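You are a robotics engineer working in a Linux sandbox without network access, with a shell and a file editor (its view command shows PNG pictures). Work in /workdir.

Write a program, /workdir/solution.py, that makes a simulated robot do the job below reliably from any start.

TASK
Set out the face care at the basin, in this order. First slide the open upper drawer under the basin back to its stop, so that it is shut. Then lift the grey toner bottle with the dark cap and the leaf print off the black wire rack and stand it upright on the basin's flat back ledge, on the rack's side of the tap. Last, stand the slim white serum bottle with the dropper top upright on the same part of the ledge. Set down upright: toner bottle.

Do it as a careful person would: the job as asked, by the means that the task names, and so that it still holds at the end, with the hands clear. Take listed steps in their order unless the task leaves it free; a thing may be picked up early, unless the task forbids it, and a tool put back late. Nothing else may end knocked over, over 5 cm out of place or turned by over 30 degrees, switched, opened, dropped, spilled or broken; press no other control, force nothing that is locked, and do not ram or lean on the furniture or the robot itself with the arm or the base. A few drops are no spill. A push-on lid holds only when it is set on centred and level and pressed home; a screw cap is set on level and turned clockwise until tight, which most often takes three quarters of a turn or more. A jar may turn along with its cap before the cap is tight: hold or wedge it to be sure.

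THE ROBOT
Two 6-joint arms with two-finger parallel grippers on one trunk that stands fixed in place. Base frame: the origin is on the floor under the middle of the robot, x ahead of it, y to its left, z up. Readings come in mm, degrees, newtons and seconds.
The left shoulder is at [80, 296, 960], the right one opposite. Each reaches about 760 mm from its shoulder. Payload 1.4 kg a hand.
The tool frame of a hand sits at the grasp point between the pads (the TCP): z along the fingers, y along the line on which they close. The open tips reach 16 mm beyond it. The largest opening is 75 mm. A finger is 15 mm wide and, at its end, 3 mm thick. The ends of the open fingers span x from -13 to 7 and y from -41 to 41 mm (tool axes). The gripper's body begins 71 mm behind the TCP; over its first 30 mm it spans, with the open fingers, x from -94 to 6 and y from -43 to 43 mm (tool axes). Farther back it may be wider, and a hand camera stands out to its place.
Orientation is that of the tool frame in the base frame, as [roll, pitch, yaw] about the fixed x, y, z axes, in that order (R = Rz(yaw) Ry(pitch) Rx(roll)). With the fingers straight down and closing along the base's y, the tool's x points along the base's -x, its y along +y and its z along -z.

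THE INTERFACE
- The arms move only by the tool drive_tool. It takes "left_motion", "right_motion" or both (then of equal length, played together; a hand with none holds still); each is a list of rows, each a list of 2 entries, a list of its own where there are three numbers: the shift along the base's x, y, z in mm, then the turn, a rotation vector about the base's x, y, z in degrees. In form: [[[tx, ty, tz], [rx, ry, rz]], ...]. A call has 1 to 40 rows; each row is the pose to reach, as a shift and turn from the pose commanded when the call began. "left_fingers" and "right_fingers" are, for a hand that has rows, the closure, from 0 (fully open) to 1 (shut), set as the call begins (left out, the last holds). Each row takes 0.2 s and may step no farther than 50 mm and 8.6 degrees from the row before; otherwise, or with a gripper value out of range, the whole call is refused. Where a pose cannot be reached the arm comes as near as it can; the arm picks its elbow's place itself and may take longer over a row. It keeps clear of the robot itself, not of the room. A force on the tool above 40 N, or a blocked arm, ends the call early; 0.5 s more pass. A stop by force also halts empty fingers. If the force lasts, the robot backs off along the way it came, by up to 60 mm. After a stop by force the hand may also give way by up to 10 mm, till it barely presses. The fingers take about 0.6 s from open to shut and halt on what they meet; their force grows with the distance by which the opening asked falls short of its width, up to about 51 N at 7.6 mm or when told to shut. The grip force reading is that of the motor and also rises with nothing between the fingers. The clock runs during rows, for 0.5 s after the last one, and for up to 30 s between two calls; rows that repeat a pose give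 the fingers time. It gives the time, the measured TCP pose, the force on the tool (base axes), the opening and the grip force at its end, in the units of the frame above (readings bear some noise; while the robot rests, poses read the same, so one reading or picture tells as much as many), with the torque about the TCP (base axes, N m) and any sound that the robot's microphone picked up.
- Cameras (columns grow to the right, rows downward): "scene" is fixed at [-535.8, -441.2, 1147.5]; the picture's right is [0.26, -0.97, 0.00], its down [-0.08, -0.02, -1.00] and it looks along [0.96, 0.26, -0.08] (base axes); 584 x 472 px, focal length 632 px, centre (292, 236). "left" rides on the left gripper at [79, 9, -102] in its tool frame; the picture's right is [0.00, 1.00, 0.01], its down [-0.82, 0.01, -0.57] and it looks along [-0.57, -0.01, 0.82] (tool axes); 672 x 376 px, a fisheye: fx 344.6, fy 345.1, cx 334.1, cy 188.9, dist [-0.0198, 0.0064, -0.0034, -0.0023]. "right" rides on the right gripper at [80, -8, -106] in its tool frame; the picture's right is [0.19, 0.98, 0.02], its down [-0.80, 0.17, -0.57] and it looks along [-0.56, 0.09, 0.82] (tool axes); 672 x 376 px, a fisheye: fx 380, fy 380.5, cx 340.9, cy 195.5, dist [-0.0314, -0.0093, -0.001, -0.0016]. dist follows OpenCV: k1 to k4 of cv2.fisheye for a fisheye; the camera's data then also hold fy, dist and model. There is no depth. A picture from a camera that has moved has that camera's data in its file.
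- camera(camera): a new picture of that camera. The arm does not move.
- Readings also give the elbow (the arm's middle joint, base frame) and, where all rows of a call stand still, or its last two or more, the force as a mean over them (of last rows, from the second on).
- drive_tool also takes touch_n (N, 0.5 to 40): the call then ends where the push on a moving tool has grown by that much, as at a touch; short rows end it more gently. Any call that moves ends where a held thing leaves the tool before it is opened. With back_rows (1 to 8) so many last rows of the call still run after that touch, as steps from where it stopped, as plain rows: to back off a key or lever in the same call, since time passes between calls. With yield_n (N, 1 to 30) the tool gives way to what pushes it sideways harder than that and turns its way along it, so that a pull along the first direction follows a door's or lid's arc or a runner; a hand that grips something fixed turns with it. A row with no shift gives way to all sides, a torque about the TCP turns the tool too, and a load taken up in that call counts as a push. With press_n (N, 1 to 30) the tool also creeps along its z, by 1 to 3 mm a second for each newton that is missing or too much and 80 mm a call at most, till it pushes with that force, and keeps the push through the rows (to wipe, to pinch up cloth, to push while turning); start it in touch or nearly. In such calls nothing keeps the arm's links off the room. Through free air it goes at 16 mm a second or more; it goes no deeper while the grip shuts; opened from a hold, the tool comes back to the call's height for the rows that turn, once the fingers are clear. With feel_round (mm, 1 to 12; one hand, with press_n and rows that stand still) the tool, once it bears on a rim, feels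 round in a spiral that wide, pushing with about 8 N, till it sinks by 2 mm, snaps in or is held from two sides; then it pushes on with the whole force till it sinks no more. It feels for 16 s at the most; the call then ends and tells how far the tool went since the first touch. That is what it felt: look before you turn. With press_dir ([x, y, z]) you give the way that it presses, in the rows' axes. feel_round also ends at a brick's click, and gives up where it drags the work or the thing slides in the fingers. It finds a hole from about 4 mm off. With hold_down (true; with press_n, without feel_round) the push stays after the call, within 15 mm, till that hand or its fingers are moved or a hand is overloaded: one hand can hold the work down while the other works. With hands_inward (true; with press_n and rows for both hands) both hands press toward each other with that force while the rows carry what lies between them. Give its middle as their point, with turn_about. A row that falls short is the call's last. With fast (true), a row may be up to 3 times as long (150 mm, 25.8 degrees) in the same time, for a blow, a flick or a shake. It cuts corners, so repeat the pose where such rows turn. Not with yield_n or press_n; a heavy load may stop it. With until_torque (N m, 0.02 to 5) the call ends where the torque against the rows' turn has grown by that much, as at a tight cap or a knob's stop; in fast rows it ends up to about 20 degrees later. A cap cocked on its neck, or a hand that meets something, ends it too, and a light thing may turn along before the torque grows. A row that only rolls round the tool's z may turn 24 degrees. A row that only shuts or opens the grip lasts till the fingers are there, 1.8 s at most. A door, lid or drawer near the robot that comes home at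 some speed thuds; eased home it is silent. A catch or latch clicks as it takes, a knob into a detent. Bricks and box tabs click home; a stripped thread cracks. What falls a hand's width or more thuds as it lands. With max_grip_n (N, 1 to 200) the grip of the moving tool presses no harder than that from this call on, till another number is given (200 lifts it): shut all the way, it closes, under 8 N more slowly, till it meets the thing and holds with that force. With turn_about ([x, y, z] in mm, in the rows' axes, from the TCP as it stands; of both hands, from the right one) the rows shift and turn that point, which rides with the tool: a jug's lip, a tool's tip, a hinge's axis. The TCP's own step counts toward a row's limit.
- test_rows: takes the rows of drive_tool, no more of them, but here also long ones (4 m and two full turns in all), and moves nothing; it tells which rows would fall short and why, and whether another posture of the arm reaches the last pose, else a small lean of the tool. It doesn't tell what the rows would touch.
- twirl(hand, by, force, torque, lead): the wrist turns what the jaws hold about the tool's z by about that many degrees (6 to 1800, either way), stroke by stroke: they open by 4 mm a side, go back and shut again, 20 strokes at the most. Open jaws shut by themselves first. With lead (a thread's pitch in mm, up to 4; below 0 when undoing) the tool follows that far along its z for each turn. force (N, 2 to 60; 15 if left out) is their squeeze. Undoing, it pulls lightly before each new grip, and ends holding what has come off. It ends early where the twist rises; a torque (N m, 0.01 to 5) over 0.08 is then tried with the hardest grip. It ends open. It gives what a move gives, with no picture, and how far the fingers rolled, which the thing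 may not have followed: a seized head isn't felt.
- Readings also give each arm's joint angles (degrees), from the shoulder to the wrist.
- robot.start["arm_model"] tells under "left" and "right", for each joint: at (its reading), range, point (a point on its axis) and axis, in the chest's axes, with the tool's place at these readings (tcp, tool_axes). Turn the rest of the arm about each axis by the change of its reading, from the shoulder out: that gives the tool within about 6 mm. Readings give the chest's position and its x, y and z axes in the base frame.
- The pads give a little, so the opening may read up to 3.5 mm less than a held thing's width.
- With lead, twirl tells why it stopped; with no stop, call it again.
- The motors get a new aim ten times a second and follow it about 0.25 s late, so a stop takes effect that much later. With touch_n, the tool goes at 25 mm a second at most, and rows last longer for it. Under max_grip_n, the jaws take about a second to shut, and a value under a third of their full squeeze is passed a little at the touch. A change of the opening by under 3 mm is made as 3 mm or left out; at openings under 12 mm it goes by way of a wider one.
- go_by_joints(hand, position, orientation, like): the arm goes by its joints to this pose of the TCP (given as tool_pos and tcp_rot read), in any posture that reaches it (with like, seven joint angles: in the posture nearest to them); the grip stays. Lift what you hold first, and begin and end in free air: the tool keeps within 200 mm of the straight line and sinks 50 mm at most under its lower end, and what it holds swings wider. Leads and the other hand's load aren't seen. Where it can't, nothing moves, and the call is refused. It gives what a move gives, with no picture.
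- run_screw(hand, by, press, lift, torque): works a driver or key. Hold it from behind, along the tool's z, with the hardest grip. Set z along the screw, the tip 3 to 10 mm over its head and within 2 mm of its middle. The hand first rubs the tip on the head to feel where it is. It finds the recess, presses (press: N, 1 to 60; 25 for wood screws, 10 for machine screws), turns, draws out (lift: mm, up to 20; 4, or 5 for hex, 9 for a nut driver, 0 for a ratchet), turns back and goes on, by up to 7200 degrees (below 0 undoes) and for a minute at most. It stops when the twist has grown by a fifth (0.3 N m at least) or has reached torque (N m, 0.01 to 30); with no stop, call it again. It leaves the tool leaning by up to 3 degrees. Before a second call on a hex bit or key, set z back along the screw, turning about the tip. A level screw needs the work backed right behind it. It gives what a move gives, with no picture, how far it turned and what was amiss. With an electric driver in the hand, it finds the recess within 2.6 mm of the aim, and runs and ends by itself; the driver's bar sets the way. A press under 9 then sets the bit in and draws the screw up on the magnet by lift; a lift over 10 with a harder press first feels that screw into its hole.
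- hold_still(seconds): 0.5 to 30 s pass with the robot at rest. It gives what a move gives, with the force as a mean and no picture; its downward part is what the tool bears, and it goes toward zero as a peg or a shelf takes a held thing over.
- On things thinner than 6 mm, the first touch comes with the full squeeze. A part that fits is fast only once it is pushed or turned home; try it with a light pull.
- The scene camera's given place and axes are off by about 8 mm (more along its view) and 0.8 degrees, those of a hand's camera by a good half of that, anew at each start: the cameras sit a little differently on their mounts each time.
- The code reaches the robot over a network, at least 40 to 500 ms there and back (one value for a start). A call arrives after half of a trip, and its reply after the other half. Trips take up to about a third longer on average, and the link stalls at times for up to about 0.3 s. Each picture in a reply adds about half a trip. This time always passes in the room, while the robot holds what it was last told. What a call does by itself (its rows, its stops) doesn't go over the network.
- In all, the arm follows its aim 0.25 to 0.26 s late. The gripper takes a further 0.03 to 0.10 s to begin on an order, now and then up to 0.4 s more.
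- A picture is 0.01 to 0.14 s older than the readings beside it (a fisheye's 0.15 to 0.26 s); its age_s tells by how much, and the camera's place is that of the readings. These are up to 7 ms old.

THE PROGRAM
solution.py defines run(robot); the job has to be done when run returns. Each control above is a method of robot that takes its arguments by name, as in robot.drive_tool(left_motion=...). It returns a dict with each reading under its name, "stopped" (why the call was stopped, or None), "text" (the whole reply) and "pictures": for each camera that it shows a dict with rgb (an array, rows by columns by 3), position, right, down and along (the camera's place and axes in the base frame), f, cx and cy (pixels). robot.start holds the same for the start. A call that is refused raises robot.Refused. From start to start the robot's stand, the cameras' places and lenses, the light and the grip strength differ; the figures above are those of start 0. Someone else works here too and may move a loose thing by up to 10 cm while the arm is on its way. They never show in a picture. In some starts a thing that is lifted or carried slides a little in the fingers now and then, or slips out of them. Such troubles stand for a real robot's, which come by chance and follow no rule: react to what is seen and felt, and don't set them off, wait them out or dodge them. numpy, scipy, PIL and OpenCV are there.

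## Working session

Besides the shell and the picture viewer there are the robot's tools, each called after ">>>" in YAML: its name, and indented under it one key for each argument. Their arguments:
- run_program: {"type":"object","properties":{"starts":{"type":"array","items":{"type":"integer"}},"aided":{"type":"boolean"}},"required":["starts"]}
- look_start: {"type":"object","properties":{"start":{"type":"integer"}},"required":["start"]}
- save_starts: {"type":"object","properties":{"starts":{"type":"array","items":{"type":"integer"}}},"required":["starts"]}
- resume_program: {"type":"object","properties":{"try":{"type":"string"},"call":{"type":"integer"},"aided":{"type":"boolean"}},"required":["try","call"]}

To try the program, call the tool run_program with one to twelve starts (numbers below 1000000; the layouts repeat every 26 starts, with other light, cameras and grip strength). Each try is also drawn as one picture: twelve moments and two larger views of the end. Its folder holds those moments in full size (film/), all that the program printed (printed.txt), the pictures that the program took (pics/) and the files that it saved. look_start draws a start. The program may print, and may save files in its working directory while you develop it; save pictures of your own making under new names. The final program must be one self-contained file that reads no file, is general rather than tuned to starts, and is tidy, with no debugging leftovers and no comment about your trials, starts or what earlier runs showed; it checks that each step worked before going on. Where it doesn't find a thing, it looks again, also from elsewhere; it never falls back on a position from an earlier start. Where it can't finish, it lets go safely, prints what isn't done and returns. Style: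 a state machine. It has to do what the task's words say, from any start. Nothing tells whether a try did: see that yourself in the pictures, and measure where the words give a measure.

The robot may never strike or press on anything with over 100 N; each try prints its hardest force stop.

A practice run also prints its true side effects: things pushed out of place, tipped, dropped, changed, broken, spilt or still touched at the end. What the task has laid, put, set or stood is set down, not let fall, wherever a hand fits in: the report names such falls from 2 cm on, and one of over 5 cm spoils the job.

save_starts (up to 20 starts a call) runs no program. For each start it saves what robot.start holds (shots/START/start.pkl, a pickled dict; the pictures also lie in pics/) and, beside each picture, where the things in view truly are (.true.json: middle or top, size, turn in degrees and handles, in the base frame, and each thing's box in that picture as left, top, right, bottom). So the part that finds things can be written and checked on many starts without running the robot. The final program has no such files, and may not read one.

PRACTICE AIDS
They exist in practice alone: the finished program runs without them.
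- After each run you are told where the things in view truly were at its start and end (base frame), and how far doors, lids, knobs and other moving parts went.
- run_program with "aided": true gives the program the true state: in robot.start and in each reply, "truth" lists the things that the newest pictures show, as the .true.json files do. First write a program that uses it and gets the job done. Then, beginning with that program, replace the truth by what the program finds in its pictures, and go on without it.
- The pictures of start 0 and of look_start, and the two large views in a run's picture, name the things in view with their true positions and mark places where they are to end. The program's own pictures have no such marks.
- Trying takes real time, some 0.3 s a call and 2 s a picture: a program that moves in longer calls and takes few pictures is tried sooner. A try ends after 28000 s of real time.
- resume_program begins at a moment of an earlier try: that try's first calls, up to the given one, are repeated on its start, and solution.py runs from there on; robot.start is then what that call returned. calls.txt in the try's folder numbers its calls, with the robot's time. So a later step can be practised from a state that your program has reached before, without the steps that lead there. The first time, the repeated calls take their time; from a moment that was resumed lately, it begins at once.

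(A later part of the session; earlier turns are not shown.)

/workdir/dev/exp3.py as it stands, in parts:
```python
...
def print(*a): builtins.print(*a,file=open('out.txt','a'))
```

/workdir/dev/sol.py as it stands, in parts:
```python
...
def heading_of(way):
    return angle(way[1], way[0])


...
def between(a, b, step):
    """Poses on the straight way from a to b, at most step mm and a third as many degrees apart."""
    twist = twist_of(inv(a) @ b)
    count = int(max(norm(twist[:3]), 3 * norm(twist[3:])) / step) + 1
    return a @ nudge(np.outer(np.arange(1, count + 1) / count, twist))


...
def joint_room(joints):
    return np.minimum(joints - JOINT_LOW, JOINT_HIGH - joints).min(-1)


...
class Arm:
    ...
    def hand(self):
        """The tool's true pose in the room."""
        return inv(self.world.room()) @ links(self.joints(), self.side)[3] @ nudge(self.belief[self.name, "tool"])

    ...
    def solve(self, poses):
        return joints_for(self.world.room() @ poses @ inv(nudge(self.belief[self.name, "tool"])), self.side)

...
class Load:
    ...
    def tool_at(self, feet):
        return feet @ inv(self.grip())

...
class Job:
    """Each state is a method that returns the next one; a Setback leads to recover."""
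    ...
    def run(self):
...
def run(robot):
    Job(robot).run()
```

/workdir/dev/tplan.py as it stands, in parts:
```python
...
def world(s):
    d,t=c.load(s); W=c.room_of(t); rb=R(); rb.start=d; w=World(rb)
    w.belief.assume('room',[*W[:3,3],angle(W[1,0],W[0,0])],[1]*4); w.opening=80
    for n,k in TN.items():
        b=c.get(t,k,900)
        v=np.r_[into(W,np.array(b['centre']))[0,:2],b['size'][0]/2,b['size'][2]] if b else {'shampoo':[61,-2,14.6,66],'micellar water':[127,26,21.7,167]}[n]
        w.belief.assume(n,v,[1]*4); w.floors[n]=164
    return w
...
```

```bash
cd /workdir/dev && cat parts/p4.py
```

```text
# ------------------------------------------------------------------------------------ planning

FINGERS = len(finger_balls(0))
RUN_UP = 25             # from where the hand closes in on the drawer
STANDOFF = 80           # from where the hand closes in on a bottle
PLAY = 8                # how much wider than the bottle the fingers open at least
LOWEST_GRIP = 44        # keeps the fingers over the rack's rail
SKIM, LIFT = 7, 45      # how high a bottle is moved within the rack, and out of it
HOVER = 30              # how high it arrives over the ledge
SLIDE = 15              # how far it may sink in the fingers unseen
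WISHES = {"toner": (-50, 0, 0), "serum": (15, 0, 0)}
Push = namedtuple("Push", "cost arm shut")
Grasp = namedtuple("Grasp", "cost name aside level width gap reserve heading pitch depth")


def crowding(clearance, wanted):
    return np.maximum(0, 1 - clearance / wanted) ** 2


def strain(joints):
    return crowding(joint_room(joints), 25) + 10 * crowding(joint_room(joints), 6)


def plan_route(world, arm, goal, gap, margin=25):
    """Joint rows to the goal through free air, by way of a point in between where needed."""
    start, solids = arm.joints(), np.vstack([world.fixtures(), world.things()])
    weights = np.array([1, 1, .8, .5, .4, .2])
    ends = world.clearances(arm, np.array([start, goal]), gap, solids).min(1) - 3

    def rows(vias, count):
        return np.concatenate([np.linspace(start, vias, count, axis=-2), np.linspace(vias, goal, count, axis=-2)], -2)

    best = vias = (start + goal)[None] / 2
    for spread in (10, 20, 40, 40, 20, 10, 5, 0):
        path = rows(vias, 18)
        wanted = np.minimum(ends[0] + norm((path - start) * weights, axis=-1), ends[1] + norm((path - goal) * weights, axis=-1))
        clear = world.clearances(arm, path.reshape(-1, 6), gap, solids).min(1).reshape(len(vias), -1)
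        lack = (np.minimum(wanted, margin) - clear).max(1).clip(0)
        order = np.argsort(30 * lack + norm(np.diff(path, axis=1) * weights, axis=-1).sum(1))
        best = vias[order[:3]]
        if lack[order[0]] == 0:
            break
        vias = world.random.choice(best, 100) + spread * world.random.normal(size=(100, 6))
        vias = np.vstack([best, vias.clip(JOINT_LOW + 6, JOINT_HIGH - 10)])
    if clear[order[0]].min() < min(4, *ends):
        raise Setback("there is no clear way")
    legs = ((start, best[0]), (best[0], goal))
    return np.vstack([np.linspace(a, b, int(norm((b - a) * np.sqrt(weights)) / 3) + 2)[1:] for a, b in legs])


def plan_look(world, arm, targets, eye, margin=25):
    """Joints at which the hand's camera, as near to eye as may be, sees the targets past the open fingers."""
    count, mount = 8000, arm.mount()
    eyes = eye + world.random.normal(size=(count, 3)) * world.random.uniform(15, 130, (count, 1))
    x, y, z = (targets.mean(0) - eyes).T
    heading, pitch, roll = 14 * world.random.normal(size=(3, count))
    poses = aim(eyes, angle(y, x) + heading, angle(-z, np.hypot(x, y)) + 33 + pitch, roll) @ shift(*-mount[:3, 3])
    joints = arm.solve(poses)
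    cost = norm(eyes - eye, axis=1) / 100 + 8 * (1 - arm.window.shows(into(poses @ mount, targets)).mean(1)) + strain(joints)
    best = np.argsort(cost)[:1200]
    clear = world.clearances(arm, joints[best], FULL_GAP, np.vstack([world.fixtures(), world.things()])).min(1)
    sight = out_of(world.room(), np.linspace(eyes[best], targets.mean(0), 12, axis=1))
    blocked = gaps(np.insert(sight, 3, 25, -1), world.body(arm)).min(1) < 0
    choice = np.argmin(cost[best] + 30 * crowding(clear, 1.5 * margin) + 3 * blocked)
    if clear[choice] < margin / 2 or joint_room(joints[best[choice]]) < 0:
        raise Setback("there is no place to look from")
    return joints[best[choice]]


def plan_push(world, arm):
    """The pose at which the shut fingers hold the drawer against its stop, with room and little give.

    They may bear on its face or on its handle, but must still do so if they are somewhat off.
    """
    x, z, heading, pitch, roll = world.random.uniform((-380, -165, 30, 0, -180), (65, -98, 150, 90, 180), (30000, 5)).T
    poses = aim(vector(x, LIP_FRONT, z), heading, pitch, roll) @ shift(z=-15)
    openings = np.linspace(0, world.opening + RUN_UP, 3)
    poses = poses[joint_room(arm.solve(shift(y=-openings)[:, None] @ poses)).min(0) > 4]
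    errors = shift(x=(0, -15, -15, 15, 15), z=(0, -10, 10, -10, 10))[:, None]
    x, y, z, r = np.moveaxis(carried(errors @ poses, finger_balls(0)), -1, 0)
    on_handle = (LIP_LOW - r / 2 < z) & (z < LIP_HIGH + r / 2) & (LIP_LEFT - r < x) & (x < LIP_RIGHT + r)
    free = (np.where(on_handle, LIP_FRONT, DRAWER_FACE) - y - r).min(-1)
    poses = (shift(y=free[0]) @ poses)[np.ptp(free, axis=0) < 10]
    close = gaps(carried(poses, np.vstack([arm.hand_balls(), finger_balls(0)])), FURNITURE).min(1)
    poses, close = poses[close > 6][:1500], close[close > 6][:1500]
    if not len(poses):
        return Push(np.inf, arm, None)
    joints = arm.solve(shift(y=-openings)[:, None] @ poses)
    cost = strain(joints).max(0) + 8 * crowding(close, 16)
    for opening, stage in zip(openings, joints):
        clear = world.clearances(arm, stage, 0, np.vstack([FURNITURE, drawer_solids(min(opening, world.opening))]))
        cost += 6 * crowding(clear[:, :-FINGERS].min(1), 35)
    cost += norm(levers(joints[0], arm.side) @ world.room()[:3, 1] / (8, 8, 8, 1, 1, 1), axis=1)
    return Push(cost.min(), arm, poses[cost.argmin()])


def hold(feet, level, heading, pitch, depth):
    """Tool poses that have a bottle at feet depth mm beyond the grasp point, at that level."""
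    return aim(feet + vector(0, 0, level), heading, pitch) @ shift(2, 0, -depth)


def bottle_balls(world, name):
    kind, (_, _, radius, height) = BOTTLES[name], world.belief[name]
    levels, ways = np.linspace(radius, height - 8, 9), np.arange(8) * np.pi / 4
    girths = np.minimum(radius * np.interp(levels / height, *kind.profile.T[:2]), height - levels)
    return np.vstack([vector(0, 0, levels, girths), vector((radius - 3) * np.cos(ways), (radius - 3) * np.sin(ways), 3, 3)])


def rate_spots(world, arm, name, level, pitch, others, count=12):
    """Costs and foot poses of the best spots on the ledge for the bottle, held at that level and pitch."""
    radius, headings = world.belief[name][2], np.arange(56, 170, 7)
    x, y = grid(*(np.linspace(-1, 1, n) * (half - radius - 2) for half, n in zip(LEDGE, (13, 5))))
    feet, margin = vector(x, y, 0), np.minimum(LEDGE[0] - abs(x), LEDGE[1] - abs(y)) - radius
    poses = hold(feet[:, None], level + np.array([0, HOVER])[:, None, None], headings, pitch, 6)
    joints, solids = arm.solve(poses), np.vstack([FURNITURE, others[others[:, 4] < RACK_FLOOR]])
    beside = gaps(vector(x, y, 30, radius), others)
    cost = norm(feet - WISHES[name], axis=1) / 120 + 8 * crowding(beside, 22) + crowding(margin, 12)
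    cost = cost[:, None] + strain(joints).max(0)
    rough = cost + 8 * crowding(gaps(carried(poses, arm.hand_balls()), solids).min((0, 3)), 16)
    places = np.argsort(rough.min(1))[:count, None]
    ways = np.argsort(rough)[places, [0, 1]]
    clear = world.clearances(arm, joints[:, places, ways], 2 * radius + PLAY, solids).min((0, -1))
    cost = cost[places, ways] + 8 * crowding(clear, 16)
    return cost.min(1), frame(place=feet[places[:, 0]]) @ turn("z", headings[cost.argmin(1).choose(ways.T)])


def plan_spot(world, load, later):
    """The foot pose on the ledge that suits the held bottle and leaves a good place for the later ones."""
    name, others = load.name, world.things(but=load.name)
    costs, spots = rate_spots(world, load.arm, name, load.grasp.level, load.grasp.pitch, others, 30)
    for i in np.flatnonzero(costs < costs.min() + 5):
        taken = np.vstack([others, bottle_solids(BOTTLES[name], spots[i, :3, 3], *world.belief[name][2:])])
        for other in set(later) & set(world.floors):
            costs[i] += min(rate_spots(world, load.arm, other, LOWEST_GRIP, 10, taken)[0].min() - 20, 0)
    return spots[costs.argmin()]


def hand_clearance(arm, poses, gap, solids):
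    """The fingers' distance from the solids; the rest of the hand is less well known and counts half."""
    clear = gaps(carried(poses, np.vstack([arm.hand_balls(), finger_balls(gap)])), solids)
    return np.minimum(clear[..., :-FINGERS].min(-1) / 2, clear[..., -FINGERS:].min(-1))


def brushing(world, arm, poses, gap, names):
    """What it costs the hand to come near these bottles; the light ones must not be touched."""
    cost = np.zeros(poses.shape[1:-2])
    for name in names:
        clear = hand_clearance(arm, poses, gap, bottle_solids(BOTTLES[name], *world.bottle(name))).min(0)
        cost += 2.5 * crowding(clear, 7) + 2 * np.maximum(0, -clear) / BOTTLES[name].weight ** 2
    return cost


def plan_grasp(world, arm, name, aside=None):
    """The grasp, on the body or on the cap, that keeps clearest of the neighbours.

    Unless the bottle is only to be moved aside, the grasp should also bear a slide and suit the ledge.
    """
    kind, (foot, radius, height) = BOTTLES[name], world.bottle(name)
    borders, widths = kind.profile[:, 0] * height, kind.profile[:, 1] * 2 * radius
    levels = (0, max(LOWEST_GRIP, borders[1] - 34)), (0, borders[1] - 18), (kind.neck, borders[kind.neck] + 10.5)
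    heading, pitch, depth = grid(np.arange(44, 180, 2), np.arange(-21, 43, 3), (3, 9))
    pitches, others, grasps = np.arange(-21, 43, 7), world.things(but=name), []
    onward = shift(z=LIFT) if aside is None else shift(*aside - foot + Z * SKIM)

    def squeeze(poses, gap):
        return (brushing(world, arm, poses, gap, world.neighbours(name))
                + 8 * crowding(hand_clearance(arm, poses, gap, FURNITURE).min(0), 7))

    for row, level in levels:
        reserve, width = borders[row + 1] - level + 9, widths[row]
        poses = hold(foot, level, heading, pitch, depth + np.array([[0], [15], [35], [STANDOFF]]))
        holding = np.array([poses[0], onward @ poses[0]])
        joints, after = arm.solve(poses), strain(arm.solve(holding[1]))
        cost = strain(joints[:3]).max(0) + strain(joints[3]).clip(0, 4) / 4
        cost += (2 * depth / width) ** 2 + abs(pitch - 20) / 80
        if aside is None:
            landings = [rate_spots(world, arm, name, level, each, others)[0].min() for each in pitches]
            cost += np.interp(pitch, pitches, landings) + 36 * crowding(reserve, 36) + after.clip(0, 2)
        else:
            cost += after
        best = np.argsort(cost)[:1000]
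        cost = cost[best] + squeeze(holding[:, best], width - 2) / 5
        cost += 8 * crowding(world.clearances(arm, joints[2, best], width, world.fixtures())[:, :-FINGERS].min(1), 14)
        for play in (PLAY, 1.5 * PLAY, 2.2 * PLAY):
            total = cost + squeeze(poses[:, best], width + play) + 2 * crowding(play, 14)
            i = best[total.argmin()]
            grasps.append(Grasp(total.min() if joint_room(joints[0, i]) > 0 else np.inf, name, aside,
                                level, width, width + play, reserve, heading[i], pitch[i], depth[i]))
    return min(grasps, key=lambda grasp: grasp.cost)


def plan_elbow_room(world, arm, name, mover):
    """A free place close by for the mover, such that the fingers get past the neighbours to the bottle's body."""
    foot, radius, _ = world.bottle(mover)
    steps = vector(*grid(np.arange(-34, 35, 2), np.arange(-20, 21, 2), [0]))
    ways = np.insert(np.linspace(foot, foot + steps, 4, axis=1) + Z * (radius + 6), 3, radius, -1)
    clear = gaps(ways, np.vstack([FURNITURE, world.things(but=mover)]))
    cost = 4 * crowding(clear[:, -1], 6) + (clear[:, 0] - clear.min(1)) / 2 + norm(steps, axis=1) / 80
    kept = world.random.permutation(np.flatnonzero(cost < cost.min() + 3))[:150]
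    steps, cost = steps[kept], cost[kept]
    target, girth, _ = world.bottle(name)
    poses = hold(target, LOWEST_GRIP + 3, *grid(np.arange(48, 180, 4), (0, 18)), np.array([[9], [27], [45]]))
    effort, gap = strain(arm.solve(poses)).max(0), 2 * girth + 1.5 * PLAY
    if mover == name:
        effort = effort + brushing(world, arm, frame(place=steps[:, None]) @ poses[:, None], gap, world.neighbours(name))
    else:
        effort += brushing(world, arm, poses, gap, set(world.neighbours(name)) - {mover}).clip(0, 4)
        effort = effort + brushing(world, arm, frame(place=-steps[:, None]) @ poses[:, None], gap, [mover])
    return foot + steps[np.argmin(cost + effort.min(1))]


def plan_next_grasp(world, arm, name, edged):
    """A bottle that is hemmed in is first edged aside; where even that is too tight, its neighbours are."""
    def after_moving(mover=None, *more):
        if mover is None:
            return plan_grasp(world, arm, name)
        first = plan_grasp(world, arm, mover, plan_elbow_room(world, arm, name, mover))
        with world.supposing(mover, first.aside):
            return first._replace(cost=first.cost + toll(mover) + after_moving(*more).cost)

    def toll(mover):
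        return 1.5 if mover == name else 4

    close = [other for other in world.neighbours(name) if norm(world.bottle(other)[0] - world.bottle(name)[0]) < 65]
    grasp = after_moving()
    for movers in [[name]] + [[other] for other in close] + [close] * (len(close) > 1):
        if grasp.cost > 1.5 * sum(map(toll, movers)) and not edged & set(movers):
            grasp = min(grasp, after_moving(*movers), key=lambda each: each.cost)
    return grasp


def plan_carry(world, load, spot):
    """Poses of the bottle's foot from where it is to just over the spot: up, across, down and in."""
    arm, foot, random = load.arm, load.foot(), world.random
    first = np.r_[foot[:3, 3], heading_of(foot[:, 0])]
    last = np.r_[spot[:3, 3] + Z * HOVER, heading_of(spot[:, 0])]
    solids, balls = np.vstack([world.fixtures(), world.things(but=load.name)]), bottle_balls(world, load.name)
    free = np.array([(0, 0, 0, 0), (.3, .3, .4, .3), (1, 1, .4, 1), (1, 1, 1, 1), (1, 1, 1, 1), (0, 0, 0, 0)])

    def feet_at(points):
        return frame(place=points[..., :3]) @ turn("z", points[..., 3])

    def tightness(clear):
        return crowding(clear, 12) + crowding(clear, 5)

    def judge(ways, whole=True):
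        feet = feet_at(np.linspace(ways[:, :-1], ways[:, 1:], 8, False, axis=2).reshape(len(ways), -1, 4))
        joints = arm.solve(load.tool_at(feet))
        cost = 4 * tightness(gaps(carried(feet, balls), solids).min(-1)) + strain(joints) / 2
        for slid in (SLIDE / 2, SLIDE):
            cost += 1.5 * crowding(gaps(carried(shift(z=-slid) @ feet, balls[-8:]), solids).min(-1).clip(0), 8)
        if whole:
            clear = world.clearances(arm, joints.reshape(-1, 6), arm.gap, solids).min(1)
            cost += 2 * tightness(clear).reshape(cost.shape)
        lengths = np.repeat(norm(np.diff(ways, axis=1), axis=-1), 8, 1) / 8
        too_low = (load.origin[2, 3] + LIFT - ways[:, 1:3, 2]).clip(0).sum(1)
        return cost[:, 8:].max(1) + ((cost + .15) * lengths).sum(1) / 40 + too_low / 8

    def attempt(count=400):
        bearing, distance = random.uniform((0, 15), (2 * np.pi, 110), (count, 2)).T
        ways = np.tile([first] * 3 + [last] * 3, (count, 1, 1))
        ways[:, 2] += vector(distance * np.cos(bearing), distance * np.sin(bearing), 0, 0)
        ways[:, 1:3, 3] += random.normal(size=(count, 1)) * (4, 14)
        ways[:, 3:5] += random.normal(size=(count, 1, 4)) * (25, 25, 0, 10)
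        ways[::2, 3] = (3 * ways[::2, 2] + ways[::2, 3]) / 4
        ways[:, 1:4, 2] = load.origin[2, 3] + LIFT
        best = ways[np.argsort(np.concatenate([judge(part, False) for part in np.split(ways, 4)]))[:40]]
        for spread in (14, 10, 10, 7, 7, 5, 4, 3):
            change = spread * free * random.normal(size=(80, 6, 4)) * random.integers(2, size=(80, 6, 1))
            ways = np.concatenate([best, random.choice(best, 80) + change])
            best = ways[np.argsort(judge(ways))[:5]]
        return best[0]

    attempts = np.array([attempt() for _ in range(3)])
    return feet_at(attempts[judge(attempts).argmin(), 1:])
```

```bash
cd /workdir/dev && cat parts/p5.py; cat tail.py build.sh ed.py sm.py mem.py
```

```text
# --------------------------------------------------------------------------- the state machine

STEPS = {"drawer": "shutting the drawer", "toner": "standing the toner on the ledge",
         "serum": "standing the serum on the ledge"}
SHUT_WITHIN = 4         # how far out a shut drawer may seem to be
PUSH_LIMIT = 34         # newtons, friction included
LEAST_RESERVE = 16      # a bottle with less way left to slide is gripped anew
REGRIPS, TRIES, SETBACKS = 4, 6, 16


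def block(xs, ys, zs):
    return vector(*grid(np.linspace(*xs, 7), np.linspace(*ys, 2), np.linspace(*zs, 4)))


# What is to be seen, and places to see it from.
RACK_SIGHT = block((45, 185), (-10, 55), (165, 310)), (10, -270, 230), (230, -250, 230), (125, -200, 250)
LEDGE_SIGHT = block((-90, 90), (-40, 40), (0, 130)), (40, -280, 110), (190, -240, 120)


class Job:
    """Each state is a method that returns the next one; a Setback leads to recover."""

    def __init__(self, robot):
        self.robot, self.world = robot, World(robot)
        self.todo = list(STEPS)
        self.setbacks = self.streak = self.regrips = 0
        self.restart = self.find_room
        self.arm = self.lifter = self.grasp = self.load = self.way = self.spot = None
        self.pushed, self.wary, self.edged, self.views = False, True, set(), []

    def run(self):
        state = self.restart
        while state and self.setbacks < SETBACKS + TRIES:
            try:
                state = state()
            except (Setback, self.robot.Refused) as trouble:
                print(f"{state.__name__}: {trouble}")
                self.setbacks, self.streak, state = self.setbacks + 1, self.streak + 1, self.recover
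        print("Not done: " + ", ".join(STEPS[step] for step in self.todo) if self.todo else "The job is done.")

    def travel(self, joints, gap=FULL_GAP, margin=25):
        if gap < self.arm.gap - 3:
            self.arm.set_gap(gap)
        self.arm.follow(plan_route(self.world, self.arm, joints, gap, margin), gap)

    def look(self, targets, eye, margin=25, least=25):
        """Looks from near eye; the more has gone wrong, the farther afield."""
        eye = eye + 25 * np.clip(self.streak - 1, 0, 2) * self.world.random.normal(size=3)
        self.travel(plan_look(self.world, self.arm, targets, eye, margin), margin=margin)
        view = self.arm.picture()
        if not self.world.study(view, self.arm, least):
            raise Setback("the furniture is not where it was expected")
        return view

    def use(self, arm):
        if self.arm not in (None, arm):
            self.travel(self.arm.home)
        self.arm = arm

    def withdraw(self):
        """Draws the hand back along the fingers, as far as the arm can follow."""
        poses = self.arm.hand() @ shift(z=-np.arange(0, STANDOFF + 1, 10))
        joints = self.arm.solve(poses)
        clear = self.world.clearances(self.arm, joints, self.arm.gap, self.world.fixtures()).min(1)
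        fit = (joint_room(joints) > min(0, joint_room(joints[0]) - 1)) & (clear > min(4, clear[0] - 2))
        self.arm.glide(poses[fit.cumprod() > 0][-1])

    def stands_on_ledge(self, name):
        if self.world.floors.get(name) != 0:
            return False
        foot, radius, _ = self.world.bottle(name)
        return (np.abs(foot[:2]) + radius - 3 < LEDGE).all()

    def confirm_places(self, view):
        """Any doubt that the bottles still stand where they did is worth one new survey."""
        wary, self.wary = self.wary, False
        for name in self.world.floors if wary else [self.grasp.name]:
            likeness, share = self.world.looks_like(name, view)
            if share > .4 and likeness < (LIKE if wary and name == self.grasp.name else LIKE / 2):
                raise Setback(f"the {name} does not seem to be where it was")
        self.wary = True

    def watch_load(self):
        """Makes sure that the bottle is still held, and sees how it sits."""
        if self.arm.gap < 6:
            raise Setback(f"the {self.load.name} has left the fingers")
        view = self.arm.picture()
        self.load.track(view)
        return view

    def find_room(self):
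        world = self.world
        for arm in world.arms if self.streak else ():
            arm.send([arm.sent @ turn("z", 25 * (-1) ** self.streak)])
        view = world.scene_picture()
        world.guess_room([view] + [arm.picture() for arm in world.arms])
        if not world.study(view, least=120):
            raise Setback("the basin is not in sight")
        opening = world.drawer_opening(view)
        world.opening = 100 if opening is None else opening
        self.lifter = world.arms[int(world.room()[1, 3] > 0)]
        self.use(self.lifter)
        self.look(block((-200, 150), (0, 60), (0, 190)), (100, -400, 200), 45, 120)
        return self.measure_drawer

    def measure_drawer(self):
        world, self.restart = self.world, self.measure_drawer
        pushed, self.pushed = self.pushed, False
        if not pushed:
            push = min((plan_push(world, arm) for arm in world.arms), key=lambda p: p.cost + (p.arm is not self.arm))
            if push.arm is not self.arm:
                self.use(push.arm)
                self.look(block((-300, 100), (-100, 60), (0, 190)), (-100, -480, 170), 45, 120)
        view = self.look(block((LIP_LEFT, LIP_RIGHT), (LIP_FRONT - world.opening - 20, -330), (-100, 0)), (-100, -600, 120))
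        opening = world.drawer_opening(view)
        if opening is None:
            raise Setback("the drawer's handle is not in sight")
        world.opening = opening
        if opening <= SHUT_WITHIN:
            self.todo, self.streak = list(WISHES), 0
            return self.find_bottles
        if pushed:
            raise Setback(f"the drawer is still {opening:.0f} mm out")
        return self.push_drawer

    def push_drawer(self):
        world, arm = self.world, self.arm
        shut = plan_push(world, arm).shut
        if shut is None:
            raise Setback("the drawer is out of reach")
        goal = out = world.opening + RUN_UP
        self.travel(arm.solve(shift(y=-goal) @ shut), gap=0)
        arm.settle(shift(y=-goal) @ shut, 3)
        while out > LIP_FRONT - DRAWER_FACE and out - goal < 80 and norm(arm.feel("force")) < PUSH_LIMIT:
            step = np.clip(out / 4, 6, 14)
            goal -= step
            arm.glide(shift(y=-goal) @ shut, step=80, insist=0)
            before, out = out, shut[1, 3] - arm.hand()[1, 3]
            if out < 6 and before - out < step / 3:
                break
        world.opening, self.pushed = max(out, 0), True
        arm.glide(shift(y=-out - 60) @ shut)
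        return self.measure_drawer

    def find_bottles(self):
        world, self.restart = self.world, self.find_bottles
        self.use(self.lifter)
        self.views = [self.look(RACK_SIGHT[0], eye) for eye in RACK_SIGHT[1:]]
        world.survey(self.views, RACK_FLOOR)
        world.study(self.views[-1], self.arm)
        if len(world.floors) < len(BOTTLES) or world.floors[self.todo[0]] == 0:
            world.survey([self.look(LEDGE_SIGHT[0], eye) for eye in LEDGE_SIGHT[1:]], 0)
        for name in self.todo[:1] if self.streak > 1 else BOTTLES:
            if name not in world.floors:
                raise Setback(f"the {name} is not seen standing anywhere")
        return self.check_ledge if self.stands_on_ledge(self.todo[0]) else self.choose_grasp

    def choose_grasp(self):
        self.grasp = plan_next_grasp(self.world, self.arm, self.todo[0], self.edged)
        if self.grasp.cost == np.inf:
            raise Setback(f"the {self.grasp.name} is out of reach")
        return self.approach

    def approach(self):
        world, arm, name, grasp = self.world, self.arm, self.grasp.name, self.grasp

        def target(back):
            return hold(world.bottle(name)[0], grasp.level, grasp.heading, grasp.pitch, grasp.depth + back)

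        far = next((back for back in range(STANDOFF, 45, -10) if joint_room(arm.solve(target(back))) > 1), 45)
        self.travel(arm.solve(target(far)), grasp.gap)
        for back in (far, 40, 20, 0):
            arm.settle(target(back), 1.5 + back / 30)
            view = arm.picture()
            world.study(view, arm)
            if back == far:
                self.confirm_places(view)
        arm.settle(target(0))
        return self.grip

    def grip(self):
        arm, name = self.arm, self.grasp.name
        arm.set_gap(0)
        if not -7 < arm.gap - self.grasp.width < 3:
            raise Setback(f"the {name} is not squarely in the fingers")
        self.load, arm.weight = Load(arm, self.grasp, self.views), BOTTLES[name].weight
        return self.lift if self.grasp.aside is None else self.edge_aside

    def edge_aside(self):
        load = self.load
        self.edged.add(load.name)
        self.spot = frame(load.origin[:3, :3], self.grasp.aside)
        self.arm.glide(*load.tool_at(shift(z=SKIM) @ np.array([load.foot(), self.spot])), step=4)
        return self.set_down

    def lift(self):
        world, arm, load = self.world, self.arm, self.load
        self.spot = plan_spot(world, load, self.todo[1:])
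        top, *self.way = plan_carry(world, load, self.spot)
        arm.glide(load.tool_at(top))
        self.watch_load()
        if load.reserve() < LEAST_RESERVE and self.regrips < REGRIPS and norm((top - load.origin)[:2, 3]) < 30:
            print(f"lift: the {load.name} has slid in the fingers and is put back for a new grip")
            self.spot, self.regrips = load.origin, self.regrips + 1
            return self.set_down
        arm.settle(load.tool_at(top), 6)
        return self.carry

    def carry(self):
        self.arm.glide(*self.load.tool_at(np.array(self.way)), step=10)
        return self.set_down

    def set_down(self):
        world, arm, load = self.world, self.arm, self.load
        world.floors.pop(load.name, None)
        world.study(self.watch_load(), arm)
        down = load.tool_at(self.spot)
        height = np.clip(arm.hand()[2, 3] - down[2, 3], SKIM, HOVER)
        arm.settle(shift(z=height) @ down, 2.5)
        lag = arm.hand()[2, 3] - down[2, 3] - height
        while height > load.slip[2] - 30:
            height -= np.clip(height / 2, 3, 10)
            arm.glide(shift(z=height) @ down, step=3, insist=0)
            left = arm.hand()[2, 3] - down[2, 3]
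            if left - height - max(lag, 0) > (5 if left < 3 else 12):
                return self.release
        raise Setback(f"nothing bears the {load.name}")

    def release(self):
        world, arm, name = self.world, self.arm, self.load.name
        arm.relax()
        world.floors[name] = self.spot[2, 3]
        world.belief.assume(name, [*self.load.foot()[:2, 3], *world.belief[name][2:]], [2.5, 2.5, .3, 1])
        self.load, self.streak = None, 0
        arm.set_gap(arm.gap + PLAY)
        self.withdraw()
        return self.check_ledge if world.floors[name] == 0 else self.find_bottles

    def check_ledge(self):
        world, step = self.world, self.todo[0]
        view = self.look(*LEDGE_SIGHT[:2])
        if any(floor == 0 and world.looks_like(name, view)[0] < LIKE for name, floor in world.floors.items()):
            world.survey([view, self.look(*LEDGE_SIGHT[::2])], 0)
        self.todo = [name for name in WISHES if not self.stands_on_ledge(name)]
        if step in self.todo:
            raise Setback(f"the {step} is not standing on the ledge")
        return self.find_bottles if self.todo else None

    def recover(self):
        """A held bottle is taken on to the ledge. An empty hand backs off, and the step begins anew."""
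        arm = self.arm
        if self.load and arm.gap > 6:
            self.watch_load()
            return self.lift if self.grasp.aside is None else self.edge_aside
        if self.load:
            self.world.floors.pop(self.load.name, None)
            self.load = None
        if arm:
            arm.relax()
            if self.grasp and arm.gap < self.grasp.width + PLAY - 3:
                arm.set_gap(max(arm.gap, self.grasp.width) + PLAY)
            if arm.gap < FULL_GAP - 5:
                self.withdraw()
        return self.restart if self.streak < TRIES and self.setbacks < SETBACKS else None


def run(robot):
    Job(robot).run()


# ======== development logging ========
import pickle, time, traceback
np.set_printoptions(precision=1, suppress=True, linewidth=200)
_G = []; _JL = []; _L = []; _N = [0]; _REC = []; _J = [None]
def log(*a): _L.append(' '.join(('%.2f' % x if isinstance(x, (float, np.floating)) else str(x)) for x in a))
def hpr(M):
    h = angle(M[1, 2], M[0, 2]); p = angle(-M[2, 2], np.hypot(*M[:2, 2])); r = inv(aim(M[:3, 3], h, p)) @ M
    return np.r_[M[:3, 3], h, p, angle(r[1, 0], r[0, 0])]
def _draw(view, pose, edges, tag=''):
    im = ((view.picture['rgb'] / 255.) ** .75 * 255).astype(np.uint8)
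    if edges is not None:
        r, c = view.cells(view.pixel(into(pose, edges[:, :3]))); ok = view.free[r, c] > 0; im[r[ok], c[ok]] = (255, 0, 0)
    if 'dist' in view.picture: im = im[::-1, ::-1]
    _N[0] += 1; cv2.imwrite(f'v{_N[0]:02d}.jpg', im[:, :, ::-1], [1, 92])
def _wrap(cls, name, after):
    f = getattr(cls, name) if cls else globals()[name]
    def g(*a, **k):
        r = f(*a, **k); after(r, *a, **k); return r
    g.__name__ = name
    if cls: setattr(cls, name, g)
    else: globals()[name] = g
_ab = Belief.absorb
def _absorb(self, view, camera, edges, names, least):
    arm = _J[0].arm; ok = arm is not None; h = arm.hand() if ok else None
    n = _ab(self, view, camera, edges, names, least); _draw(view, camera(), edges(), '')
    log(f'   v{_N[0]:02d} n', n, 'jump', twist_of(inv(h) @ arm.hand())[:3] if ok else '', *[f'{k[:2]}{self[k]}' for k in names if k in ('toner', 'serum', 'slip')])
    return n
Belief.absorb = _absorb
_wrap(World, 'survey', lambda r, w, *a: log('   survey', *[f'{n[:3]}{w.belief[n][[0, 1, 3]]}' for n in w.floors]))
_wrap(World, 'drawer_opening', lambda r, w, v: log('   opening', r))
_wrap(None, 'plan_grasp', lambda r, *a: log('   grasp', r.name, r.cost, r.aside, np.array(r[3:])))
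_wrap(Load, 'track', lambda r, l, v: (_draw(v, inv(l.grip()) @ l.arm.mount(), l.skin[l.pattern != 0]), log(f'   v{_N[0]:02d} track', r, l.slip, (l.pattern != 0).sum())))
_wrap(World, 'looks_like', lambda r, w, n, v: log('   like', n, *r))
_wrap(None, 'plan_push', lambda r, *a: log('   push', r.arm.name, r.cost, None if r.shut is None else hpr(r.shut)))
class _Robot:
    def __init__(s, r): s.r = r; s.start = r.start; s.Refused = r.Refused; _REC.append(('start', {}, r.start))
    def __getattr__(s, n):
        def f(**k):
            r = getattr(s.r, n)(**k); _REC.append((n, k, r)); return r
        return f
_sd = Arm.send
def _send(self, poses, gap=None, **k):
    try: _sd(self, poses, gap, **k)
    finally:
        R = self.world.readings; tr = ''
        for t in R.get('truth', []):
            if t['name'] == 'upper vanity drawer' and _J[0].todo[:1] == ['drawer']: tr += f" dr {t['now']}"
            if t['name'].endswith('bottle') and t['centre'][2] > 760 and t.get('tilt', 0) > 1: tr += f" {t['name'].split()[-2][:3]}tilt {t['tilt']}"
        if _J[0].load:
            ld = _J[0].load; tr += f" foot {ld.foot()[:3, 3]}"; le = [t for t in _REC[0][2].get('truth', []) if t['name'] == 'basin ledge']
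            for t in R.get('truth', []):
                if le and t['name'] == f'face {ld.name} bottle' and t['centre'][2] > 760:
                    W = shift(*le[0].get('top', le[0].get('centre'))) @ turn('z', self.belief['room'][3])
                    tr += f" true{into(W, np.array(t['centre']))[0] - (ld.foot() @ shift(z=t['size'][2] / 2))[:3, 3]}"
        snd = [l for l in R['text'].split('\n') if 'sound' in l.lower() or 'heard' in l.lower()]
        log('  ', len(_REC) - 1, f"t{R['time']:.0f}", self.name[0], len(poses), hpr(self.hand()), 'F', (self.world.room()[:3, :3].T @ self.feel('force')).round().astype(int), 'g', self.gap, tr, R['stopped'] or '', *snd)
Arm.send = _send
for _n in [n for n, f in vars(Job).items() if callable(f) and f.__code__.co_argcount == 1 and n not in ('run', 'withdraw', 'watch_load')]:
    def _mk(n, f):
        def g(self): log(n); return f(self)
        g.__name__ = n; return g
    setattr(Job, _n, _mk(_n, getattr(Job, _n)))
_fo = Arm.follow
def _follow(self, path, *a, **k):
    q = self.joints(); _fo(self, path, *a, **k)
    _JL.append((len(_REC) - 1, q, path[-1], self.joints(), joints_for(self.sent, self.side) - joints_for(self.reading(), self.side), self.way, self.sag, self.bearing))
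Arm.follow = _follow
def run(robot):
    try:
        _J[0] = Job(_Robot(robot)); _J[0].run()
    except Exception: print(traceback.format_exc()[-700:])
    finally:
        open('out.txt', 'w').write(__import__('re').sub(' +', ' ', '\n'.join(_L)).replace('[ ', '[').replace('array', '') + '\n'); pickle.dump(_JL, open('jl.pkl', 'wb')); pickle.dump(_REC, open('rec.pkl', 'wb'))
#!/bin/bash
# build.sh [dev]
cd /workdir/dev; cat parts/p?.py > sol.py
if [ -n "$1" ]; then cat sol.py $@ > ../solution.py; else cp sol.py ../solution.py; fi
import glob,re
def rep(a,b):
    n=0
    for f in sorted(glob.glob('/workdir/dev/parts/p?.py')):
        s=open(f).read(); k=s.count(a); n+=k
        if k: open(f,'w').write(s.replace(a,b))
    if n!=1: print('!! count',n,a[:60])
def fn(name,new):
    """replace def name (top level or method)"""
    n=0
    for f in sorted(glob.glob('/workdir/dev/parts/p?.py')):
        L=open(f).read().split('\n')
        for i,l in enumerate(L):
            if l.strip().startswith('def '+name):
                ind=len(l)-len(l.lstrip()); j=i+1
                while j<len(L) and (not L[j].strip() or len(L[j])-len(L[j].lstrip())>ind): j+=1
                if new:
                    while not L[j-1].strip(): j-=1
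                L[i:j]=new.strip('\n').split('\n') if new else []; open(f,'w').write('\n'.join(L)); n+=1; break
    if n!=1: print('!! count',n,name)
import sys,glob,re
# short summary of runs
for r in sorted(glob.glob(f'/workdir/runs/{sys.argv[1]}_start*')):
    if sys.argv[2:] and r.split('start')[-1] not in sys.argv[2:]: continue
    L=open(r+'/out.txt').read().split('\n'); print('==',r.split('/')[-1]); st=''; o=[]; last=''; tl={}; F=0
    for l in L:
        if l and l[0]!=' ':
            if st in('lift','carry','set_down','edge_aside') and 'true' in last: o.append(st[0]+re.search(r'true(\[.*?\])',last)[1].split()[-1][:-1])
            if st=='set_down' and 'foot' in last: o.append('ft'+re.search(r'foot (\[.*?\])',last)[1])
            if st=='push_drawer': o.append(f'pushF{F:.0f}')
            elif F>22: o.append(f'{st}F{F:.0f}')
            if tl: o.append(st[:5]+str(tl).replace("'",''))
            st=l; tl={}; F=0; last=''
            if l=='recover': o.append('RECOVER')
            if l=='grip': o.append('\n  |')
        m=re.match(r' \d+ t\d+ .* F \[(.*?)\]',l)
        if m:
            F=max(F,sum(int(x)**2 for x in m[1].split())**.5); last=l
            for n,t in re.findall(r'(\w+)tilt (\d+)',l): tl[n]=max(tl.get(n,0),int(t))
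            if st=='grip': o.append('g'+re.search(r' g ([\d.]+)',l)[1][:-1])
        m=re.match(r' v\d+ track ([-\d.]+) \[(.*)\] (\d+)',l)
        if m: s=m[2].split(); o.append(f'T({m[1]},{s[2]},{s[4]})')
    print(*o)
import pickle,sys,types,resource,time
class Fake:
    Refused=KeyError
    def __init__(s,R): s.R=R; s.i=0; s.start=R[0][2]; s.m=0; s.t=time.process_time()
    def __getattr__(s,n):
        def f(**k):
            m=resource.getrusage(0).ru_maxrss//1024; t=time.process_time()
            if m>s.m+20 or t-s.t>4: print(s.i,m,round(t-s.t),end=' | '); s.m=m
            s.t=t; s.i+=1; assert s.R[s.i][0]==n,(s.i,n); return s.R[s.i][2]
        return f
r=sys.argv[1]; S=types.ModuleType('S'); exec(open(sys.argv[2] if sys.argv[2:] else r+'/solution.py').read().split('# ======== dev')[0],S.__dict__)
R=pickle.load(open(r+'/rec.pkl','rb')); S.Job(Fake(R)).run(); print(time.process_time())
```

```bash
cd /workdir/dev && sed -n 326,342p parts/p1.py; awk '/^grip/{f++} f>=2' ../runs/016_start42/out.txt | head -50; cat ../runs/016_start42/printed.txt | head; ls ../runs/016_start42
```

```text
def bottle_edges(kind, pose, radius, height, eye):
    """A bottle's outline, and the rims of its dark cap, as seen from eye."""
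    x, y, z = into(pose, eye)[0]
    toward, parts = np.arctan2(y, x), []
    for (z0, r0, *colour), (z1, r1, *_) in zip(kind.profile, kind.profile[1:]):
        dark = tuple(colour) in (BLACK, COAL)
        count = 10 if dark else int(np.sqrt(3 * (z1 - z0) * kind.height))
        z0, z1, r0, r1 = z0 * height, z1 * height, r0 * radius, r1 * radius
        slope, share = (r1 - r0) / (z1 - z0), (np.arange(count)[:, None] + 1.5) / (count + 2)
        grazing = np.arccos(np.clip((r0 + slope * (z - z0)) / np.hypot(x, y), -1, 1))
        for way in (toward - grazing, toward + grazing):
            out = vector(np.cos(way), np.sin(way), 0)
            places = out * (r0 + share * (r1 - r0)) + Z * (z0 + share * (z1 - z0))
            if tuple(colour) not in LOST_IN_SHADOW:
                parts.append((places, unit(Z + slope * out), out if dark else -out))
        if dark:
            for level, back, light in ((z0, False, -Z), (z1, z > z1, Z)):
grip
 71 t169 r 4 [63.3 33. 209.9 88.1 9.1 0.4] F [2 -2 -1] g 36.50 
lift
 73 t175 r 6 [65.6 32.1 247.6 93.7 9.1 -0.1] F [0 -1 -4] g 36.30 tontilt 6 foot [65.5 39.7 201.8] true[0.7 -9.3 -23.8] 
 v28 track 0.55 [-1.5 0.1 -19.6 -0. -5.8 0.1] 1065
 75 t178 r 6 [67.3 33.6 279.9 93.8 14.7 0.5] F [10 -6 -5] g 36.30 foot [66.8 37.8 213.9] true[1.1 -5.3 -4.9] 
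carry
recover
 v29 track 0.99 [-0.9 0. -19.1 0.2 -6.1 0.9] 1376
lift
 77 t184 r 4 [66.3 34.5 278.3 102.9 15. 0.3] F [-6 3 1] g 36.30 foot [65. 39.2 212.7] true[1.3 -6.7 -4.7] 
 v30 track 1.07 [-1.2 -0.1 -19.3 -0.3 -6.2 0.9] 1395
carry
recover
 v31 track 1.11 [-1. -0.2 -19.1 -0.4 -6.1 1. ] 1403
lift
 80 t191 r 1 [63.1 35.6 280.8 102.4 15. 0.9] F [14 -7 -8] g 36.30 foot [62.1 40.2 215.2] true[1.5 -7.6 -3.2] 
 v32 track 1.15 [-1.4 -0.1 -19.4 -0.1 -6.2 0.5] 1409
carry
recover
 v33 track 1.16 [-0.9 -0.3 -19.1 -0.1 -6.1 -0.2] 1409
lift
 83 t198 r 3 [52.9 33.7 270.2 107.8 15.7 -0.1] F [-8 4 2] g 36.30 foot [52.6 37.8 204.6] true[1.9 -6.6 -4.6] 
 v34 track 1.13 [-1.2 -0.1 -19.4 -0.5 -6.3 0.5] 1410
 85 t200 r 2 [54. 34.6 280.6 107.2 15.2 1.1] F [10 -5 -6] g 36.30 foot [52.5 38.8 214.8] true[2.5 -7.2 -2.8] 
carry
recover
 v35 track 1.18 [-1. 0. -18.9 -0.6 -5.8 0.4] 1411
lift
 87 t206 r 2 [42.8 28.4 279.1 108.3 14.7 0.9] F [10 -5 -6] g 36.30 foot [41.1 33. 213.8] true[2.5 -6.4 -3.8] 
 v36 track 1.22 [-1. 0.1 -18.9 -0.6 -6.6 1. ] 1430
carry
recover
 v37 track 1.21 [-1. -0. -19. -0.7 -6.4 0.5] 1430
lift
 90 t213 r 2 [34.7 26.9 272.9 113. 15.9 0.9] F [-7 2 1] g 36.30 foot [33.2 30.6 207.4] true[2.9 -6.3 -5.4] 
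 v38 track 1.19 [-1.2 -0.3 -19. -0.6 -6.2 -0.8] 1438
carry
recover
 v39 track 1.20 [-0.9 -0.3 -18.8 -0.8 -5.9 -0.1] 1438
lift
 93 t219 r 2 [38. 26.2 273.5 116. 15.4 1.1] F [-8 4 2] g 36.30 foot [36.3 30. 208.2] true[2.6 -5.9 -5.2] 
 v40 track 1.19 [-1.4 -0.3 -19.1 -0.5 -6.1 -0.4] 1438
carry
recover
 v41 track 1.19 [-1.1 -0.2 -18.7 -0.6 -6.1 -0.1] 1438
lift
 96 t226 r 2 [34.8 24.8 281.5 111.4 14.6 1.2] F [12 -5 -7] g 36.30 foot [32.7 29.4 216.4] true[3.2 -6.6 -4.4] 
 v42 track 1.23 [-1. -0.1 -18.9 -0.3 -6.6 -0.4] 1438
carry
carry: the way is out of reach
carry: the way is out of reach
carry: the way is out of reach
carry: the way is out of reach
carry: the way is out of reach
carry: the way is out of reach
carry: the way is out of reach
carry: the way is out of reach
carry: the way is out of reach
carry: the way is out of reach
calls.txt
film
film.png
jl.pkl
out.txt
pics
printed.txt
rec.pkl
solution.py
v01.jpg
v02.jpg
v03.jpg
v04.jpg
v05.jpg
v06.jpg
v07.jpg
v08.jpg
v09.jpg
v10.jpg
v11.jpg
v12.jpg
v13.jpg
v14.jpg
v15.jpg
v16.jpg
v17.jpg
v18.jpg
v19.jpg
v20.jpg
v21.jpg
v22.jpg
v23.jpg
v24.jpg
v25.jpg
v26.jpg
v27.jpg
v28.jpg
v29.jpg
v30.jpg
v31.jpg
v32.jpg
v33.jpg
v34.jpg
v35.jpg
v36.jpg
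v37.jpg
v38.jpg
v39.jpg
v40.jpg
v41.jpg
v42.jpg
v43.jpg
v44.jpg
v45.jpg
v46.jpg
v47.jpg
v48.jpg
v49.jpg
v50.jpg
v51.jpg
v52.jpg
v53.jpg
v54.jpg
v55.jpg
v56.jpg
v57.jpg
v58.jpg
v59.jpg
v60.jpg
v61.jpg
v62.jpg
v63.jpg
v64.jpg
v65.jpg
v66.jpg
v67.jpg
v68.jpg
v69.jpg
v70.jpg
```

```bash
cd /workdir/dev && cat > replay.py <<'E'
import pickle,sys,types,numpy as np
np.set_printoptions(precision=1,suppress=True,linewidth=200)
class Stop(BaseException): pass
class Fake:
    Refused=KeyError
    def __init__(s,R,stop): s.R=R; s.i=0; s.start=R[0][2]; s.stop=stop
    def __getattr__(s,n):
        if n.startswith('__'): raise AttributeError(n)
        def f(**k):
            s.i+=1
            if s.i>s.stop: raise Stop()
            assert s.R[s.i][0]==n,(s.i,n); return s.R[s.i][2]
        return f
def load(path,name='S'):
    S=types.ModuleType(name); sys.modules[name]=S; exec(open(path).read().split('# ======== dev')[0],S.__dict__); return S
def snap(run,stop):
    """pickled Job after call stop"""
    r='/workdir/runs/'+run; S=load(r+'/solution.py'); R=pickle.load(open(r+'/rec.pkl','rb'))
    J=S.Job(Fake(R,stop))
    try: J.run()
    except Stop: pass
    J.robot=J.world.robot=None; J.restart=None
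    for v in J.views+[a.window for a in J.world.arms]: v.__dict__.pop('distances',None); v.maps=v.reach=None
    pickle.dump(J,open(f'/tmp/snap_{run}_{stop}.pkl','wb'))
if __name__=='__main__': snap(sys.argv[1],int(sys.argv[2]))
E
time python3 replay.py 016_start42 75
cat > t42.py <<'E'
from replay import *
S=load('sol.py'); from S import *
J=pickle.load(open('/tmp/snap_016_start42_75.pkl','rb')); w=J.world; arm=J.arm; ld=J.load
print('room',w.belief['room'],'spot',J.spot[:3,3],heading_of(J.spot[:,0]),ld.grasp)
P=ld.tool_at(np.array(J.way))
for a,b in zip([arm.hand(),*P],P):
    for p in between(a,b,20):
        q=arm.solve(p); print(p[:3,3],round(heading_of(p[:,2])),q,round(joint_room(q),1))
    print()
E
python3 t42.py
```

```text
carry: the way is out of reach
room [ 686.5 -149.2  838.2 -132.4] spot [-48.1 -11.4   0. ] 98.0 Grasp(cost=np.float64(2.4517500740614158), name='toner', aside=None, level=np.float64(46.27921612339891), width=np.float64(40.46468431343625), gap=np.float64(58.06468431343625), reserve=np.float64(43.0), heading=np.int64(88), pitch=np.int64(9), depth=np.int64(9))
[ 48.7  31.3 279.5] 99 [ 19.6  51.4  26.9  35.6 140.6  19.3] 2.9
[ 30.1  29.  279.1] 105 [ 19.8  53.5  23.7  34.5 135.8  16.3] -0.3
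[ 11.5  26.7 278.8] 110 [ 19.9  58.8  13.4  37.8 130.7  13.7] -10.6

[  2.7  15.2 268.8] 109 [ 21.5  59.9  13.7  37.1 133.   14.8] -10.3

[ -4.7  10.1 251.8] 109 [ 22.4  55.   27.7  28.4 133.9  15.3] 3.7
[-12.1   5.  234.7] 109 [ 23.2  54.5  32.6  24.3 134.8  15.8] 8.6
[-19.5  -0.2 217.7] 109 [ 24.1  54.9  35.7  21.1 135.7  16.3] 11.7
[-26.9  -5.3 200.6] 109 [ 24.9  55.9  37.7  18.5 136.6  16.8] 13.7
[-34.3 -10.4 183.5] 109 [ 25.7  57.4  38.8  16.4 137.5  17.4] 14.8
[-41.7 -15.5 166.5] 108 [ 26.5  59.2  39.1  14.6 138.4  17.9] 15.1
[-49.1 -20.7 149.4] 108 [ 27.2  61.4  38.8  13.2 139.2  18.4] 14.8
[-56.5 -25.8 132.4] 108 [ 28.   63.9  37.6  12.2 140.   19. ] 13.6

[-52.  -20.6 114.2] 103 [ 28.1  69.8  29.5  17.4 144.8  22.7] 5.5
[-47.5 -15.4  96. ] 98 [ 28.2  79.2  12.4  28.8 149.3  27.2] -11.6

real	0m51.353s
user	0m56.098s
sys	0m0.723s
```

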